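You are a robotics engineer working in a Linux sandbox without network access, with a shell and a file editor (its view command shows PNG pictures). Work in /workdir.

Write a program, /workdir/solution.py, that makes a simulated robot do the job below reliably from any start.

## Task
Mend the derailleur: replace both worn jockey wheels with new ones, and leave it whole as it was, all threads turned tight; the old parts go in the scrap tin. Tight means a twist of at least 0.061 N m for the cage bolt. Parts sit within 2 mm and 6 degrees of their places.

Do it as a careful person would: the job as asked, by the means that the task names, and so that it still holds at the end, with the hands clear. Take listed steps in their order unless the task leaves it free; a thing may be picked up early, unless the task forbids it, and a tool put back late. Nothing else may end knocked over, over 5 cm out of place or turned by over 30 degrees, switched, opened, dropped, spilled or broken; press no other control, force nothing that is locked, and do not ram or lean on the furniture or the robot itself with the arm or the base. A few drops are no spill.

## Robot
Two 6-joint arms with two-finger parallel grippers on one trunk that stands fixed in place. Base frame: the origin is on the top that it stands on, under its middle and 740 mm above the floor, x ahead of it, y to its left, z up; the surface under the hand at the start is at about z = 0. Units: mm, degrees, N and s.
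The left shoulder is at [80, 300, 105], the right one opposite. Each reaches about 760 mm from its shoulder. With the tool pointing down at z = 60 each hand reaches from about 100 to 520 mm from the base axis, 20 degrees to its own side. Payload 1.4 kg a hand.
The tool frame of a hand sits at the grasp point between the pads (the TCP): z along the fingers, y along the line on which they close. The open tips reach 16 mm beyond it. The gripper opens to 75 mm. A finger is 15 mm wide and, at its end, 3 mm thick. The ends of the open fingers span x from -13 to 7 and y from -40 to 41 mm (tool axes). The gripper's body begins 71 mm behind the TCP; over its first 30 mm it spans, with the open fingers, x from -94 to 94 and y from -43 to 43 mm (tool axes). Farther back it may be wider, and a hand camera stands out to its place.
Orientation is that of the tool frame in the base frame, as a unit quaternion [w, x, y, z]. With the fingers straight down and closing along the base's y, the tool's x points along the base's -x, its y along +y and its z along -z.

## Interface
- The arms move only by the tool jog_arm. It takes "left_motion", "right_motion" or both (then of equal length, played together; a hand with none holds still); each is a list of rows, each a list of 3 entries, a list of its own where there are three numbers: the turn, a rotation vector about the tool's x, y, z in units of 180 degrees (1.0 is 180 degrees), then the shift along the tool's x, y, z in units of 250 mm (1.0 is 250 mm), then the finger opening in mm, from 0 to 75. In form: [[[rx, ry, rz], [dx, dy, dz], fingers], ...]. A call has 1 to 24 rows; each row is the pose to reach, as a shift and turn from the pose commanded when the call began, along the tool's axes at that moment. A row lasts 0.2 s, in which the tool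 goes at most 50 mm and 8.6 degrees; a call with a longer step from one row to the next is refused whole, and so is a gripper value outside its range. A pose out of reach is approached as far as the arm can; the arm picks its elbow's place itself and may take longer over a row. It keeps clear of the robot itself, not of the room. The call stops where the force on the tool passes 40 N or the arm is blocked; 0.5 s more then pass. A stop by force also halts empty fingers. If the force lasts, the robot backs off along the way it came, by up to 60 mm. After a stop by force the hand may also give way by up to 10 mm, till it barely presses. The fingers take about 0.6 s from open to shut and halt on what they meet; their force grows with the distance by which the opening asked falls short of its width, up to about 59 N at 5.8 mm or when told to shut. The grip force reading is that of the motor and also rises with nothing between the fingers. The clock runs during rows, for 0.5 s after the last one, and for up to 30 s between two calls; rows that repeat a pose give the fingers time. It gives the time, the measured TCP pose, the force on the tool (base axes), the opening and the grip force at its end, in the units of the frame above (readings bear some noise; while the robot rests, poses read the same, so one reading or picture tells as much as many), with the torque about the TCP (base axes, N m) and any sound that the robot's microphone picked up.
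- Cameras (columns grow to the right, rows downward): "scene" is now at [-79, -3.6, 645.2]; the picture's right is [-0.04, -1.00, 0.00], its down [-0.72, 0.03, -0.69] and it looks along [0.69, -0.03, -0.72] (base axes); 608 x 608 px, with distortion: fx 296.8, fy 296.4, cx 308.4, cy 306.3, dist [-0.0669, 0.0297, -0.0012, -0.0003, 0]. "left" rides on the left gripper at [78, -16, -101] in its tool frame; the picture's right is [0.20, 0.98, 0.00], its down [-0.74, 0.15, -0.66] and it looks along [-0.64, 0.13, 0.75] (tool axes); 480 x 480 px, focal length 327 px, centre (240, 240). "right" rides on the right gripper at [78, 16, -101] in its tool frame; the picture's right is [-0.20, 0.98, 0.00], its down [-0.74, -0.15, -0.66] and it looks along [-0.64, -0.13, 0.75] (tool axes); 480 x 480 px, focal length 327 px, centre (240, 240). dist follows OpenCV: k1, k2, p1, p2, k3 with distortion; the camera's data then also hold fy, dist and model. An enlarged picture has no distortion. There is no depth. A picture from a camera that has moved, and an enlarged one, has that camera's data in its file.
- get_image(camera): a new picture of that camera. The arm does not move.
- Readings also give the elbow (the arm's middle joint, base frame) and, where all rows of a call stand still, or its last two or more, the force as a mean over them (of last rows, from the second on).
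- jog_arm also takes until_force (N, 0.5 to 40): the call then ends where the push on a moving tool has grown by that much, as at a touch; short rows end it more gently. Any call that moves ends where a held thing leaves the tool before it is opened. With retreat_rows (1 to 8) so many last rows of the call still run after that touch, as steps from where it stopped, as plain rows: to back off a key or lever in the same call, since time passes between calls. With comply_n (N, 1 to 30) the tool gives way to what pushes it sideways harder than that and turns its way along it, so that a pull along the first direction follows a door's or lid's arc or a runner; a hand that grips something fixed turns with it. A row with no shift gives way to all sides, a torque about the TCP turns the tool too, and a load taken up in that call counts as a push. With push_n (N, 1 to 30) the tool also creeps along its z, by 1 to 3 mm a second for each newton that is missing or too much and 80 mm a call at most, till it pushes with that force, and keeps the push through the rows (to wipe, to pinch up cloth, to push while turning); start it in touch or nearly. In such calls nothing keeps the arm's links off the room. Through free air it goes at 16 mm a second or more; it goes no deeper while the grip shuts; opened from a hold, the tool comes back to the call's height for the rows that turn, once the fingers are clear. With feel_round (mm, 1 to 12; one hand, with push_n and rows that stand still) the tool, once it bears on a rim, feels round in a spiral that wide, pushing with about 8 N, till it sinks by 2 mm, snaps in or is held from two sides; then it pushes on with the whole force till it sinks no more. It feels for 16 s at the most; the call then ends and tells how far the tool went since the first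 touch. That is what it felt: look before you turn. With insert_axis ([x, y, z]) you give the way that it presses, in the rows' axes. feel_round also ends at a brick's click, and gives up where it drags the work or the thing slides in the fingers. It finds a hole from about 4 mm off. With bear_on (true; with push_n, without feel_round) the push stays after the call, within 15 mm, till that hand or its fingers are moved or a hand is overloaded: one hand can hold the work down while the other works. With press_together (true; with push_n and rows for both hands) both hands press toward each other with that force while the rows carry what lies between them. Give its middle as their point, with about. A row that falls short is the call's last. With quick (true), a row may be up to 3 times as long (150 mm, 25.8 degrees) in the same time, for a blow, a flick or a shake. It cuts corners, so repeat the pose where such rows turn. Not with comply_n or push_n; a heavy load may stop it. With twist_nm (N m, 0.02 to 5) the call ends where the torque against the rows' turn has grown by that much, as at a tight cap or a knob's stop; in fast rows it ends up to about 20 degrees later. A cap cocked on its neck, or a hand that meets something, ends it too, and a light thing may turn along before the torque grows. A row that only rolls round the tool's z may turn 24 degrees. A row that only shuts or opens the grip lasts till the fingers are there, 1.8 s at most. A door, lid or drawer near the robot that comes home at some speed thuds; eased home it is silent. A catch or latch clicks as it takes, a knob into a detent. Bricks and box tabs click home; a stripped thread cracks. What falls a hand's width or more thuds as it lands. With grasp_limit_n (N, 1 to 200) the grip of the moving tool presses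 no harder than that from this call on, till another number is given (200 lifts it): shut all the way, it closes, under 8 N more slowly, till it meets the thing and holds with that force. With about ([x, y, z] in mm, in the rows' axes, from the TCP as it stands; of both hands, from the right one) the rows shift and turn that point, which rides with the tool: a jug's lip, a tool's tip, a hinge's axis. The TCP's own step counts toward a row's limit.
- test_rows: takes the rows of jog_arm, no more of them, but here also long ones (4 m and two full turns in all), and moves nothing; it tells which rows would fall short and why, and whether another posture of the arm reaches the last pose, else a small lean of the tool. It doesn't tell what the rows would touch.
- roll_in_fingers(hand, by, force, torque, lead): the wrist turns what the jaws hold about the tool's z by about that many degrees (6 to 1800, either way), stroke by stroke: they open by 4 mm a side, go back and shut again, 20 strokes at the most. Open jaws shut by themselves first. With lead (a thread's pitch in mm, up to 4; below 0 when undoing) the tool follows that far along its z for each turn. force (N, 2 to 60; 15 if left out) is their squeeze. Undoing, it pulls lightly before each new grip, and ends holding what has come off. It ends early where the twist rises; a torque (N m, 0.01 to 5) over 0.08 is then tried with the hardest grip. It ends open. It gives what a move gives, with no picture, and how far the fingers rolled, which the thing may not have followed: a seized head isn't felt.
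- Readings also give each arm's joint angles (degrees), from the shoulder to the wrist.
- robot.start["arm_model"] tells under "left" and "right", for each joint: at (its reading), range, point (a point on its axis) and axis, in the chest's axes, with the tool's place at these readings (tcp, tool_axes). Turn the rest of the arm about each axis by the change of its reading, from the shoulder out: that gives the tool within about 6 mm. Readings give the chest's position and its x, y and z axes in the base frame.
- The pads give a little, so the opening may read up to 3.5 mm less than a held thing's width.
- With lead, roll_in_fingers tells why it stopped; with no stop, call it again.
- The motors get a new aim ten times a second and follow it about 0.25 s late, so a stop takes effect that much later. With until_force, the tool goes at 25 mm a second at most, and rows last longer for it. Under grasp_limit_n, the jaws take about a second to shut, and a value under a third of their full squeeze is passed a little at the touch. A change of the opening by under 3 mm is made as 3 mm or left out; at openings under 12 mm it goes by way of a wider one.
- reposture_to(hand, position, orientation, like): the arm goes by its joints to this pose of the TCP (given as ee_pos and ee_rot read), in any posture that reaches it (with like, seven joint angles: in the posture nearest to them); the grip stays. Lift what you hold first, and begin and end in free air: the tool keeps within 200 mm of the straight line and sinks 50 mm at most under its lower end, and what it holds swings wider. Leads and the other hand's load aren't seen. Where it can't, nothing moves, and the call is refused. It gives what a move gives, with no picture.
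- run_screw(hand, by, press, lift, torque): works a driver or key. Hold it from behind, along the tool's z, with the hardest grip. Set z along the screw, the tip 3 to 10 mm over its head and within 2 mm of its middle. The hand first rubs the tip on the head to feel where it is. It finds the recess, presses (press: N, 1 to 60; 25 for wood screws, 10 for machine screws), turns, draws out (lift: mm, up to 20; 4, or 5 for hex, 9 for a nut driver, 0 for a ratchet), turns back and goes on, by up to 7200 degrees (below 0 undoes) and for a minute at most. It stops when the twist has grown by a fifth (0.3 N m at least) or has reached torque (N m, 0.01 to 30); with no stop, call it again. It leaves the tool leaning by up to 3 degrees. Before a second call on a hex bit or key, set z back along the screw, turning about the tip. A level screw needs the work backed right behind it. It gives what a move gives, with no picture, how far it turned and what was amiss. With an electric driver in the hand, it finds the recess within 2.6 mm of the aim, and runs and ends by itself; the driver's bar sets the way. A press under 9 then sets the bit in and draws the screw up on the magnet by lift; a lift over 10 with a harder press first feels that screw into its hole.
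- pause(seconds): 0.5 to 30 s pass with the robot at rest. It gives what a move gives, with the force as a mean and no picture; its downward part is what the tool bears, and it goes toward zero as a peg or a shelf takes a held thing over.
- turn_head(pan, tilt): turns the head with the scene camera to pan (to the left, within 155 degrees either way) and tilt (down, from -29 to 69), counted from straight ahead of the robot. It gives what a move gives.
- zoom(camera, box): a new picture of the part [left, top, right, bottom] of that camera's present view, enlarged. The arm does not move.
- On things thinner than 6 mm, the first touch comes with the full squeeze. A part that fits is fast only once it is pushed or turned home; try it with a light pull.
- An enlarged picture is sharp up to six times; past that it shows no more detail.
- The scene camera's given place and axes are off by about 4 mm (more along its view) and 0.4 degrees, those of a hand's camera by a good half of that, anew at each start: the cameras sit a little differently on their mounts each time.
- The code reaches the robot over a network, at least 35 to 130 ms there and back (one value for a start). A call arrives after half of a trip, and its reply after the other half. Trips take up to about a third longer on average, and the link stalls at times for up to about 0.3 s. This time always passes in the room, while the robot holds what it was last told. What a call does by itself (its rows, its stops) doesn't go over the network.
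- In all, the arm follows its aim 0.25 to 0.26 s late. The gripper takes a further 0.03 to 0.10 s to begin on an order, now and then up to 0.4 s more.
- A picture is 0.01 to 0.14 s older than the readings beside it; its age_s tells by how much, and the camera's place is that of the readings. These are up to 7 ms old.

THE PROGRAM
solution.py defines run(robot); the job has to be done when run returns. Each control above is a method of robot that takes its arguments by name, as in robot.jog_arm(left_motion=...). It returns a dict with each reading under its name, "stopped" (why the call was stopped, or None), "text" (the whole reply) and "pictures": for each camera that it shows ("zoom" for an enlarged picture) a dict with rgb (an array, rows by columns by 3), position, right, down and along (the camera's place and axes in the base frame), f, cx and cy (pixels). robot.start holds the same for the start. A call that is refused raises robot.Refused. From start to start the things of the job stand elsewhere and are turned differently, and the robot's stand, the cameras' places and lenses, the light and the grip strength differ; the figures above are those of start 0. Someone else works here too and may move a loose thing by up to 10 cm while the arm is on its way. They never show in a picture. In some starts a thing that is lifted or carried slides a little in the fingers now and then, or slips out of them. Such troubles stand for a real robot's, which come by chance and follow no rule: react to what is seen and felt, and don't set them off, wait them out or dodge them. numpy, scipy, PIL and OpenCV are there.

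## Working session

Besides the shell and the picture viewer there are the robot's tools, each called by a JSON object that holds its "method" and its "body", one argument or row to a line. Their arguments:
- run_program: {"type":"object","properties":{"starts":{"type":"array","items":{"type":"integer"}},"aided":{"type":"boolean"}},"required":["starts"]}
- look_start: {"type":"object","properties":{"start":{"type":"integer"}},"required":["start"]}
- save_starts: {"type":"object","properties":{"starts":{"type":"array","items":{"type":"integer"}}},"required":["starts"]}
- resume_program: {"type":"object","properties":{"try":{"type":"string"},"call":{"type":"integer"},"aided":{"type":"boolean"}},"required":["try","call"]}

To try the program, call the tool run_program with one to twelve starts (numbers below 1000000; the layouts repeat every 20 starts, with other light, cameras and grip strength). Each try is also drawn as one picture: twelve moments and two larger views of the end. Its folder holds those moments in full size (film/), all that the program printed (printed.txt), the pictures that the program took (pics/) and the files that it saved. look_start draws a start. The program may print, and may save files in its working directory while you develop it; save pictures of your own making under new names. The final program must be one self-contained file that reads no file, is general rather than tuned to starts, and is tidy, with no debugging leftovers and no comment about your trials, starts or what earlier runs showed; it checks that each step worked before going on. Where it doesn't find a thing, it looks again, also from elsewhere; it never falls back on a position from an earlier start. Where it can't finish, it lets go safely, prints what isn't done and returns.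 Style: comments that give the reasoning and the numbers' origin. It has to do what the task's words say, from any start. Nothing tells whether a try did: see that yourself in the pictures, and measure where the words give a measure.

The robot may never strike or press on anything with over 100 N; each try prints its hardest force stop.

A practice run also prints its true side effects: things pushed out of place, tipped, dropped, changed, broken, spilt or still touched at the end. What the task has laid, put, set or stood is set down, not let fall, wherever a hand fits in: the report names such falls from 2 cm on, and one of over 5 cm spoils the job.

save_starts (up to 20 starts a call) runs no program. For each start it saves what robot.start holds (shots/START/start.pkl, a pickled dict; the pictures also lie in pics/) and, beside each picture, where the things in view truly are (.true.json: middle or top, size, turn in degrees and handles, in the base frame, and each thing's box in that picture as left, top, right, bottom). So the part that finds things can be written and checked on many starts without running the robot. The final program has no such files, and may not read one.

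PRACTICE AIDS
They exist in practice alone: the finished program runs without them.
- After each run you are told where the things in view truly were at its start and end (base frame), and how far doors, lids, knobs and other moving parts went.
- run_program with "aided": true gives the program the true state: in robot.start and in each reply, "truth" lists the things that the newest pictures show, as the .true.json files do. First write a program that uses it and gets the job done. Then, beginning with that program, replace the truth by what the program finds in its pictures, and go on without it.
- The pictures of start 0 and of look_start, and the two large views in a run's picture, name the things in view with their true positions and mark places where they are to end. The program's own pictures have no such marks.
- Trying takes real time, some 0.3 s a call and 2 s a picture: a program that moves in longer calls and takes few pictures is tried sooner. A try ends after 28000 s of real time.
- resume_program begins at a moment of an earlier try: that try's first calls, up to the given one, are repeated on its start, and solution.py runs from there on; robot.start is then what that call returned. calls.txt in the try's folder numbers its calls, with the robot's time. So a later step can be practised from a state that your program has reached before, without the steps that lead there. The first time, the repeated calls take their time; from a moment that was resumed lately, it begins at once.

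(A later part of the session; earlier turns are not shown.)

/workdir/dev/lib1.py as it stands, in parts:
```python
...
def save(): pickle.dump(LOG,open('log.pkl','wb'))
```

{"method": "run_program", "body": {
  "starts": [150,151,152,153,154,155,156,157,158,159],
  "aided": false
}}

```text
start 150: the program ran to its end; ended at 1296 s after 719 calls; force stops 0; side effects: none; picture: runs/045_start150/film.png
truly, at the start (base frame, mm): red jockey wheel middle [265.0, 140.0, 25.0], turned -90.0 degrees; red jockey wheel middle [265.0, 225.0, 25.0], turned -90.0 degrees; silver cage plate middle [295.0, -5.0, 56.0], turned -90.0 degrees; worn jockey wheel middle [295.0, 31.0, 50.0], turned -90.0 degrees; worn jockey wheel middle [295.0, -41.0, 50.0], turned -90.0 degrees; scrap tin top [380.0, -220.0, 13.0], turned -90.0 degrees; scrap tin middle [380.0, -220.0, 22.0], turned -90.0 degrees; yellow hex driver middle [420.0, -115.0, 71.0], turned -90.0 degrees; long-cage derailleur middle [349.0, 20.0, 32.0], turned -90.0 degrees; derailleur job board middle [335.0, -5.0, 25.0], turned -90.0 degrees; derailleur leaflet middle [613.0, -35.0, 133.0], turned -89.0 degrees
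truly, at the end (base frame, mm): red jockey wheel middle [294.0, -41.0, 50.0], turned -98.0 degrees; red jockey wheel middle [295.0, 31.0, 50.0], turned -179.0 degrees; silver cage plate middle [294.0, -5.0, 56.0], turned -91.0 degrees; cage bolt middle [295.0, 31.0, 57.0], turned 17.0 degrees; cage bolt middle [294.0, -41.0, 57.0], turned -54.0 degrees; worn jockey wheel middle [405.0, -220.0, 17.0], turned -142.0 degrees; worn jockey wheel middle [354.0, -219.0, 17.0], turned -136.0 degrees; scrap tin top [380.0, -220.0, 13.0], turned -90.0 degrees; scrap tin middle [380.0, -220.0, 22.0], turned -90.0 degrees; yellow hex driver middle [420.0, -115.0, 71.0], turned -90.0 degrees; long-cage derailleur middle [348.0, 19.0, 32.0], turned -91.0 degrees
Trying again: the right hand was stopped in a stroke (stopped in row 4 (right hand): the held thing left the tool; the commanded pose is now the measured one).
Trying again: the right hand was stopped in a stroke (stopped in row 3 (right hand): the held thing left the tool; the commanded pose is now the measured one).
The left cage bolt stands up to 0.143 N m.
The right cage bolt stands up to 0.175 N m.
Both jockey wheels are replaced and both bolts are tight.

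start 151: the program ran to its end; ended at 1295 s after 731 calls; force stops 1, the hardest at 40 N; side effects: none; picture: runs/045_start151/film.png
truly, at the start (base frame, mm): red jockey wheel middle [265.0, 140.0, 25.0], turned -90.0 degrees; red jockey wheel middle [265.0, 225.0, 25.0], turned -90.0 degrees; silver cage plate middle [295.0, -5.0, 56.0], turned -90.0 degrees; worn jockey wheel middle [295.0, 31.0, 50.0], turned -90.0 degrees; worn jockey wheel middle [295.0, -41.0, 50.0], turned -90.0 degrees; scrap tin top [380.0, -220.0, 13.0], turned -90.0 degrees; scrap tin middle [380.0, -220.0, 22.0], turned -90.0 degrees; yellow hex driver middle [420.0, -115.0, 71.0], turned -90.0 degrees; long-cage derailleur middle [349.0, 20.0, 32.0], turned -90.0 degrees; derailleur job board middle [335.0, -5.0, 25.0], turned -90.0 degrees; derailleur leaflet middle [599.0, 2.0, 133.0], turned -93.0 degrees
truly, at the end (base frame, mm): red jockey wheel middle [294.0, -40.0, 50.0], turned 164.0 degrees; red jockey wheel middle [295.0, 32.0, 50.0], turned 174.0 degrees; silver cage plate middle [294.0, -4.0, 56.0], turned -91.0 degrees; cage bolt middle [295.0, 32.0, 57.0], turned -39.0 degrees; cage bolt middle [294.0, -40.0, 57.0], turned 8.0 degrees; worn jockey wheel middle [406.0, -220.0, 17.0], turned -144.0 degrees; worn jockey wheel middle [353.0, -220.0, 17.0], turned -136.0 degrees; scrap tin top [380.0, -220.0, 13.0], turned -90.0 degrees; scrap tin middle [380.0, -220.0, 22.0], turned -90.0 degrees; yellow hex driver middle [420.0, -115.0, 71.0], turned -90.0 degrees; long-cage derailleur middle [349.0, 20.0, 32.0], turned -91.0 degrees
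The left cage bolt stands up to 0.140 N m.
The right cage bolt stands up to 0.147 N m.
Both jockey wheels are replaced and both bolts are tight.

start 152: the program ran to its end; ended at 1235 s after 675 calls; force stops 0; side effects: none; picture: runs/045_start152/film.png
truly, at the start (base frame, mm): red jockey wheel middle [265.0, 40.0, 25.0], turned -90.0 degrees; red jockey wheel middle [265.0, 125.0, 25.0], turned -90.0 degrees; silver cage plate middle [295.0, -105.0, 56.0], turned -90.0 degrees; worn jockey wheel middle [295.0, -69.0, 50.0], turned -90.0 degrees; worn jockey wheel middle [295.0, -141.0, 50.0], turned -90.0 degrees; scrap tin top [380.0, -320.0, 13.0], turned -90.0 degrees; scrap tin middle [380.0, -320.0, 22.0], turned -90.0 degrees; yellow hex driver middle [420.0, -215.0, 71.0], turned -90.0 degrees; derailleur job board middle [335.0, -105.0, 25.0], turned -90.0 degrees; long-cage derailleur middle [349.0, -80.0, 32.0], turned -90.0 degrees; derailleur leaflet middle [591.0, -75.0, 133.0], turned -88.0 degrees
truly, at the end (base frame, mm): red jockey wheel middle [294.0, -140.0, 50.0], turned -104.0 degrees; red jockey wheel middle [296.0, -68.0, 50.0], turned -16.0 degrees; silver cage plate middle [294.0, -104.0, 56.0], turned -91.0 degrees; cage bolt middle [295.0, -68.0, 57.0], turned 5.0 degrees; cage bolt middle [294.0, -140.0, 57.0], turned -62.0 degrees; worn jockey wheel middle [406.0, -319.0, 17.0], turned -143.0 degrees; worn jockey wheel middle [354.0, -320.0, 17.0], turned -134.0 degrees; scrap tin top [380.0, -320.0, 13.0], turned -90.0 degrees; scrap tin middle [380.0, -320.0, 22.0], turned -90.0 degrees; yellow hex driver middle [420.0, -215.0, 71.0], turned -90.0 degrees; derailleur job board middle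 [335.0, -105.0, 25.0], turned -90.0 degrees
The left cage bolt stands up to 0.120 N m.
The right cage bolt stands up to 0.148 N m.
Both jockey wheels are replaced and both bolts are tight.

start 153: the program ran to its end; ended at 1216 s after 668 calls; force stops 0; side effects: none; picture: runs/045_start153/film.png
truly, at the start (base frame, mm): red jockey wheel middle [215.0, 90.0, 25.0], turned -90.0 degrees; red jockey wheel middle [215.0, 175.0, 25.0], turned -90.0 degrees; silver cage plate middle [245.0, -55.0, 56.0], turned -90.0 degrees; worn jockey wheel middle [245.0, -19.0, 50.0], turned -90.0 degrees; worn jockey wheel middle [245.0, -91.0, 50.0], turned -90.0 degrees; scrap tin top [280.0, -182.0, 13.0], turned -177.0 degrees; yellow hex driver middle [370.0, -165.0, 71.0], turned -90.0 degrees; scrap tin middle [280.0, -182.0, 22.0], turned -177.0 degrees; derailleur job board middle [285.0, -55.0, 25.0], turned -90.0 degrees; derailleur leaflet middle [532.0, -24.0, 133.0], turned -90.0 degrees; long-cage derailleur middle [299.0, -30.0, 32.0], turned -90.0 degrees
truly, at the end (base frame, mm): red jockey wheel middle [245.0, -90.0, 50.0], turned -116.0 degrees; red jockey wheel middle [246.0, -18.0, 50.0], turned -161.0 degrees; silver cage plate middle [245.0, -54.0, 56.0], turned -91.0 degrees; cage bolt middle [245.0, -18.0, 57.0], turned 21.0 degrees; cage bolt middle [244.0, -90.0, 57.0], turned -78.0 degrees; worn jockey wheel middle [282.0, -206.0, 17.0], turned -55.0 degrees; worn jockey wheel middle [279.0, -154.0, 17.0], turned -39.0 degrees; scrap tin top [280.0, -182.0, 13.0], turned -177.0 degrees; scrap tin middle [280.0, -182.0, 22.0], turned -177.0 degrees; yellow hex driver middle [370.0, -165.0, 71.0], turned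 -90.0 degrees; derailleur job board middle [285.0, -55.0, 25.0], turned -90.0 degrees
The left cage bolt stands up to 0.175 N m.
The right cage bolt stands up to 0.143 N m.
Both jockey wheels are replaced and both bolts are tight.

start 154: the program ran to its end; ended at 1265 s after 704 calls; force stops 0; side effects: none; picture: runs/045_start154/film.png
truly, at the start (base frame, mm): red jockey wheel middle [215.0, 90.0, 25.0], turned -90.0 degrees; red jockey wheel middle [215.0, 175.0, 25.0], turned -90.0 degrees; silver cage plate middle [245.0, -55.0, 56.0], turned -90.0 degrees; worn jockey wheel middle [245.0, -19.0, 50.0], turned -90.0 degrees; worn jockey wheel middle [245.0, -91.0, 50.0], turned -90.0 degrees; scrap tin top [260.0, -189.0, 13.0], turned -95.0 degrees; yellow hex driver middle [370.0, -165.0, 71.0], turned -90.0 degrees; scrap tin middle [260.0, -189.0, 22.0], turned -95.0 degrees; derailleur job board middle [285.0, -55.0, 25.0], turned -90.0 degrees; derailleur leaflet middle [552.0, -31.0, 133.0], turned -91.0 degrees; long-cage derailleur middle [298.0, -30.0, 32.0], turned -90.0 degrees
truly, at the end (base frame, mm): red jockey wheel middle [244.0, -90.0, 50.0], turned -118.0 degrees; red jockey wheel middle [245.0, -18.0, 50.0], turned -158.0 degrees; silver cage plate middle [245.0, -54.0, 56.0], turned -91.0 degrees; cage bolt middle [244.0, -90.0, 57.0], turned -47.0 degrees; worn jockey wheel middle [291.0, -191.0, 17.0], turned -21.0 degrees; worn jockey wheel middle [238.0, -187.0, 17.0], turned -131.0 degrees; scrap tin top [265.0, -190.0, 13.0], turned -95.0 degrees; scrap tin middle [265.0, -190.0, 22.0], turned -95.0 degrees; yellow hex driver middle [370.0, -165.0, 71.0], turned -90.0 degrees; derailleur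 job board middle [285.0, -55.0, 25.0], turned -90.0 degrees
The left cage bolt stands up to 0.130 N m.
The right cage bolt stands up to 0.152 N m.
Both jockey wheels are replaced and both bolts are tight.

start 155: the program ran to its end; ended at 1249 s after 664 calls; force stops 0; side effects: none; picture: runs/045_start155/film.png
truly, at the start (base frame, mm): red jockey wheel middle [265.0, 90.0, 25.0], turned -90.0 degrees; red jockey wheel middle [265.0, 175.0, 25.0], turned -90.0 degrees; silver cage plate middle [295.0, -55.0, 56.0], turned -90.0 degrees; worn jockey wheel middle [295.0, -19.0, 50.0], turned -90.0 degrees; worn jockey wheel middle [295.0, -91.0, 50.0], turned -90.0 degrees; scrap tin top [380.0, -270.0, 13.0], turned -90.0 degrees; scrap tin middle [380.0, -270.0, 22.0], turned -90.0 degrees; yellow hex driver middle [420.0, -165.0, 71.0], turned -90.0 degrees; derailleur job board middle [335.0, -55.0, 25.0], turned -90.0 degrees; derailleur leaflet middle [597.0, -58.0, 133.0], turned -93.0 degrees; long-cage derailleur middle [349.0, -30.0, 32.0], turned -90.0 degrees
truly, at the end (base frame, mm): red jockey wheel middle [294.0, -90.0, 50.0], turned -152.0 degrees; red jockey wheel middle [295.0, -18.0, 50.0], turned -168.0 degrees; silver cage plate middle [295.0, -54.0, 56.0], turned -91.0 degrees; cage bolt middle [295.0, -18.0, 57.0], turned 21.0 degrees; cage bolt middle [294.0, -90.0, 57.0], turned -53.0 degrees; worn jockey wheel middle [406.0, -268.0, 17.0], turned -141.0 degrees; worn jockey wheel middle [353.0, -270.0, 17.0], turned -135.0 degrees; scrap tin top [380.0, -270.0, 13.0], turned -90.0 degrees; scrap tin middle [380.0, -270.0, 22.0], turned -90.0 degrees; yellow hex driver middle [420.0, -165.0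, 71.0], turned -90.0 degrees; derailleur job board middle [335.0, -55.0, 25.0], turned -90.0 degrees
The left cage bolt stands up to 0.140 N m.
The right cage bolt stands up to 0.130 N m.
Both jockey wheels are replaced and both bolts are tight.

start 156: the program ran to its end; ended at 1316 s after 726 calls; force stops 0; side effects: none; picture: runs/045_start156/film.png
truly, at the start (base frame, mm): red jockey wheel middle [265.0, 190.0, 25.0], turned -90.0 degrees; red jockey wheel middle [265.0, 275.0, 25.0], turned -90.0 degrees; silver cage plate middle [295.0, 45.0, 56.0], turned -90.0 degrees; worn jockey wheel middle [295.0, 81.0, 50.0], turned -90.0 degrees; worn jockey wheel middle [295.0, 9.0, 50.0], turned -90.0 degrees; scrap tin top [380.0, -170.0, 13.0], turned -90.0 degrees; scrap tin middle [380.0, -170.0, 22.0], turned -90.0 degrees; long-cage derailleur middle [349.0, 70.0, 32.0], turned -90.0 degrees; yellow hex driver middle [420.0, -65.0, 71.0], turned -90.0 degrees; derailleur job board middle [335.0, 45.0, 25.0], turned -90.0 degrees; derailleur leaflet middle [586.0, 52.0, 133.0], turned -91.0 degrees
truly, at the end (base frame, mm): red jockey wheel middle [294.0, 10.0, 50.0], turned -105.0 degrees; red jockey wheel middle [295.0, 82.0, 50.0], turned 167.0 degrees; silver cage plate middle [295.0, 45.0, 56.0], turned -91.0 degrees; cage bolt middle [295.0, 82.0, 57.0], turned -5.0 degrees; cage bolt middle [294.0, 10.0, 57.0], turned -36.0 degrees; worn jockey wheel middle [403.0, -168.0, 17.0], turned 169.0 degrees; worn jockey wheel middle [352.0, -169.0, 17.0], turned -132.0 degrees; scrap tin top [380.0, -170.0, 13.0], turned -90.0 degrees; scrap tin middle [380.0, -170.0, 22.0], turned -90.0 degrees; long-cage derailleur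 middle [349.0, 70.0, 32.0], turned -91.0 degrees
The left cage bolt stands up to 0.108 N m.
The right cage bolt stands up to 0.125 N m.
Both jockey wheels are replaced and both bolts are tight.

start 157: the program ran to its end; ended at 1382 s after 771 calls; force stops 0; side effects: none; picture: runs/045_start157/film.png
truly, at the start (base frame, mm): red jockey wheel middle [265.0, 190.0, 25.0], turned -90.0 degrees; red jockey wheel middle [265.0, 275.0, 25.0], turned -90.0 degrees; silver cage plate middle [295.0, 45.0, 56.0], turned -90.0 degrees; worn jockey wheel middle [295.0, 81.0, 50.0], turned -90.0 degrees; worn jockey wheel middle [295.0, 9.0, 50.0], turned -90.0 degrees; scrap tin top [380.0, -170.0, 13.0], turned -90.0 degrees; scrap tin middle [380.0, -170.0, 22.0], turned -90.0 degrees; long-cage derailleur middle [349.0, 70.0, 32.0], turned -90.0 degrees; yellow hex driver middle [420.0, -65.0, 71.0], turned -90.0 degrees; derailleur job board middle [335.0, 45.0, 25.0], turned -90.0 degrees; derailleur leaflet middle [598.0, 56.0, 133.0], turned -89.0 degrees
truly, at the end (base frame, mm): red jockey wheel middle [294.0, 9.0, 50.0], turned -106.0 degrees; red jockey wheel middle [294.0, 81.0, 50.0], turned 169.0 degrees; silver cage plate middle [294.0, 45.0, 56.0], turned -91.0 degrees; cage bolt middle [295.0, 81.0, 57.0], turned -10.0 degrees; cage bolt middle [294.0, 9.0, 57.0], turned -92.0 degrees; worn jockey wheel middle [407.0, -169.0, 17.0], turned 167.0 degrees; worn jockey wheel middle [354.0, -169.0, 17.0], turned -136.0 degrees; scrap tin top [380.0, -170.0, 13.0], turned -90.0 degrees; scrap tin middle [380.0, -170.0, 22.0], turned -90.0 degrees; long-cage derailleur middle [348.0, 69.0, 32.0], turned -90.0 degrees
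Trying again: the fingers do not get down beside the right cage bolt.
Trying again: the fingers do not get down beside the left worn wheel.
The left cage bolt stands up to 0.138 N m.
The right cage bolt stands up to 0.135 N m.
Both jockey wheels are replaced and both bolts are tight.

start 158: the program ran to its end; ended at 1252 s after 690 calls; force stops 0; side effects: none; picture: runs/045_start158/film.png
truly, at the start (base frame, mm): red jockey wheel middle [215.0, 140.0, 25.0], turned -90.0 degrees; red jockey wheel middle [215.0, 225.0, 25.0], turned -90.0 degrees; silver cage plate middle [245.0, -5.0, 56.0], turned -90.0 degrees; worn jockey wheel middle [245.0, 31.0, 50.0], turned -90.0 degrees; worn jockey wheel middle [245.0, -41.0, 50.0], turned -90.0 degrees; scrap tin top [330.0, -220.0, 13.0], turned -90.0 degrees; scrap tin middle [330.0, -220.0, 22.0], turned -90.0 degrees; yellow hex driver middle [370.0, -115.0, 71.0], turned -90.0 degrees; long-cage derailleur middle [299.0, 20.0, 32.0], turned -90.0 degrees; derailleur leaflet middle [551.0, -29.0, 133.0], turned -89.0 degrees; derailleur job board middle [285.0, -5.0, 25.0], turned -90.0 degrees
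truly, at the end (base frame, mm): red jockey wheel middle [244.0, -40.0, 50.0], turned -32.0 degrees; red jockey wheel middle [246.0, 32.0, 50.0], turned -172.0 degrees; silver cage plate middle [245.0, -4.0, 56.0], turned -91.0 degrees; cage bolt middle [245.0, 32.0, 57.0], turned 16.0 degrees; cage bolt middle [244.0, -40.0, 57.0], turned -70.0 degrees; worn jockey wheel middle [356.0, -218.0, 17.0], turned -150.0 degrees; worn jockey wheel middle [304.0, -219.0, 17.0], turned -136.0 degrees; scrap tin top [330.0, -220.0, 13.0], turned -90.0 degrees; scrap tin middle [330.0, -220.0, 22.0], turned -90.0 degrees; yellow hex driver middle [370.0, -115.0, 71.0], turned -90.0 degrees; long-cage derailleur middle [299.0, 20.0, 32.0], turned -91.0 degrees
The left cage bolt stands up to 0.125 N m.
The right cage bolt stands up to 0.182 N m.
Both jockey wheels are replaced and both bolts are tight.

start 159: the program ran to its end; ended at 1243 s after 677 calls; force stops 1, the hardest at 40 N; side effects: none; picture: runs/045_start159/film.png
truly, at the start (base frame, mm): red jockey wheel middle [265.0, 140.0, 25.0], turned -90.0 degrees; red jockey wheel middle [265.0, 225.0, 25.0], turned -90.0 degrees; silver cage plate middle [295.0, -5.0, 56.0], turned -90.0 degrees; worn jockey wheel middle [295.0, 31.0, 50.0], turned -90.0 degrees; worn jockey wheel middle [295.0, -41.0, 50.0], turned -90.0 degrees; scrap tin top [380.0, -220.0, 13.0], turned -90.0 degrees; scrap tin middle [380.0, -220.0, 22.0], turned -90.0 degrees; yellow hex driver middle [420.0, -115.0, 71.0], turned -90.0 degrees; long-cage derailleur middle [349.0, 20.0, 32.0], turned -90.0 degrees; derailleur job board middle [335.0, -5.0, 25.0], turned -90.0 degrees; derailleur leaflet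 middle [606.0, -5.0, 133.0], turned -91.0 degrees
truly, at the end (base frame, mm): red jockey wheel middle [294.0, -41.0, 50.0], turned -98.0 degrees; red jockey wheel middle [295.0, 31.0, 50.0], turned 178.0 degrees; silver cage plate middle [294.0, -5.0, 56.0], turned -91.0 degrees; cage bolt middle [295.0, 32.0, 57.0], turned -26.0 degrees; cage bolt middle [294.0, -40.0, 57.0], turned -48.0 degrees; worn jockey wheel middle [406.0, -220.0, 17.0], turned -159.0 degrees; worn jockey wheel middle [354.0, -220.0, 17.0], turned -139.0 degrees; scrap tin top [380.0, -220.0, 13.0], turned -90.0 degrees; scrap tin middle [380.0, -220.0, 22.0], turned -90.0 degrees; yellow hex driver middle [420.0, -115.0, 71.0], turned -90.0 degrees; long-cage derailleur middle [348.0, 19.0, 32.0], turned -91.0 degrees
The left cage bolt stands up to 0.183 N m.
The right cage bolt stands up to 0.167 N m.
Both jockey wheels are replaced and both bolts are tight.
```

```bash
cd /workdir/runs; for s in 151 159; do echo == $s; grep -vE "^[0-9]+ [0-9.]+ s [a-z_]+$" 045_start$s/calls.txt | head; ls 045_start$s/film; done; cd 045_start154; python3 - <<'E'
from PIL import Image
import glob
z=sorted(glob.glob('pics/*_zoom.png'))
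fs=z[-10:-4]+z[-1:]+sorted(glob.glob('pics/*_right.png'))[-1:]
print(fs)
W=Image.new('RGB',(4*400,2*400))
for i,f in enumerate(fs):
    W.paste(Image.open(f).convert('RGB').resize((400,400)),((i%4)*400,(i//4)*400))
W.save('/tmp/m154.png')
E
```

```text
== 151
00_0s.png
01_52s.png
02_93s.png
03_138s.png
04_203s.png
05_287s.png
06_451s.png
07_624s.png
08_817s.png
09_957s.png
10_1119s.png
11_1295s.png
== 159
00_0s.png
01_40s.png
02_94s.png
03_143s.png
04_204s.png
05_289s.png
06_449s.png
07_620s.png
08_763s.png
09_896s.png
10_1104s.png
11_1243s.png
['pics/602_zoom.png', 'pics/612_zoom.png', 'pics/628_zoom.png', 'pics/643_zoom.png', 'pics/652_zoom.png', 'pics/688_zoom.png', 'pics/730_zoom.png', 'pics/729_right.png']
```

View /tmp/m154.png

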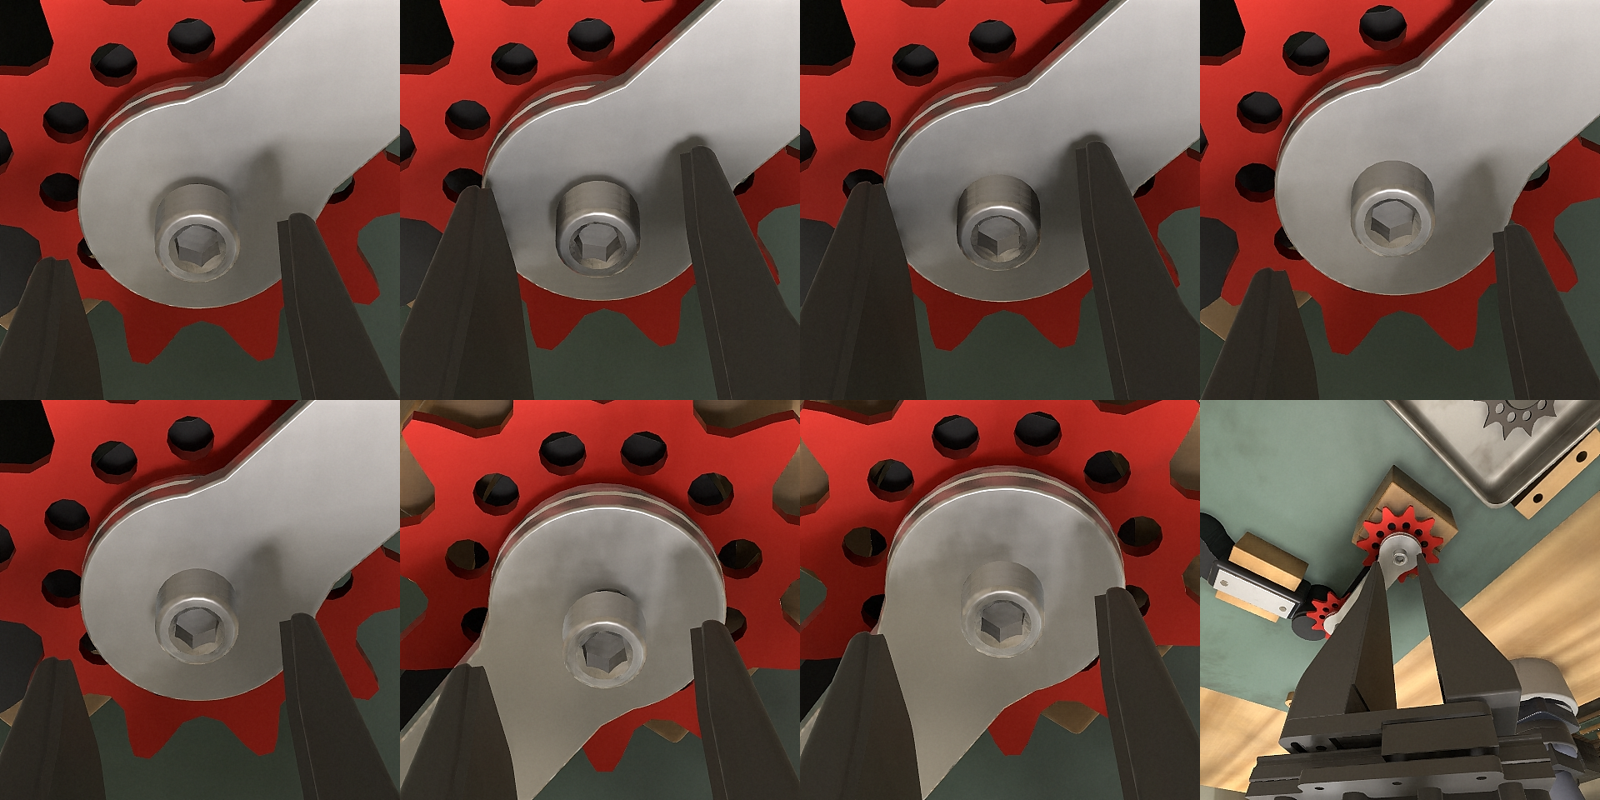

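```bash
cd /workdir; cmp solution.py runs/045_start159/solution.py && echo "solution.py is the tested file"; grep -nE "DEV|say\(|open\(|pickle|truth" solution.py | wc -l; cat runs/04[45]_start*/printed.txt | grep -o "0\.[0-9]* N m" | sort | sed -n '1p;$p'; grep -c "Trying again" runs/04[45]_start*/printed.txt | grep -v ":0"
```

```text
solution.py is the tested file
0
0.107 N m
0.203 N m
runs/044_start147/printed.txt:1
runs/045_start150/printed.txt:2
runs/045_start157/printed.txt:2
```

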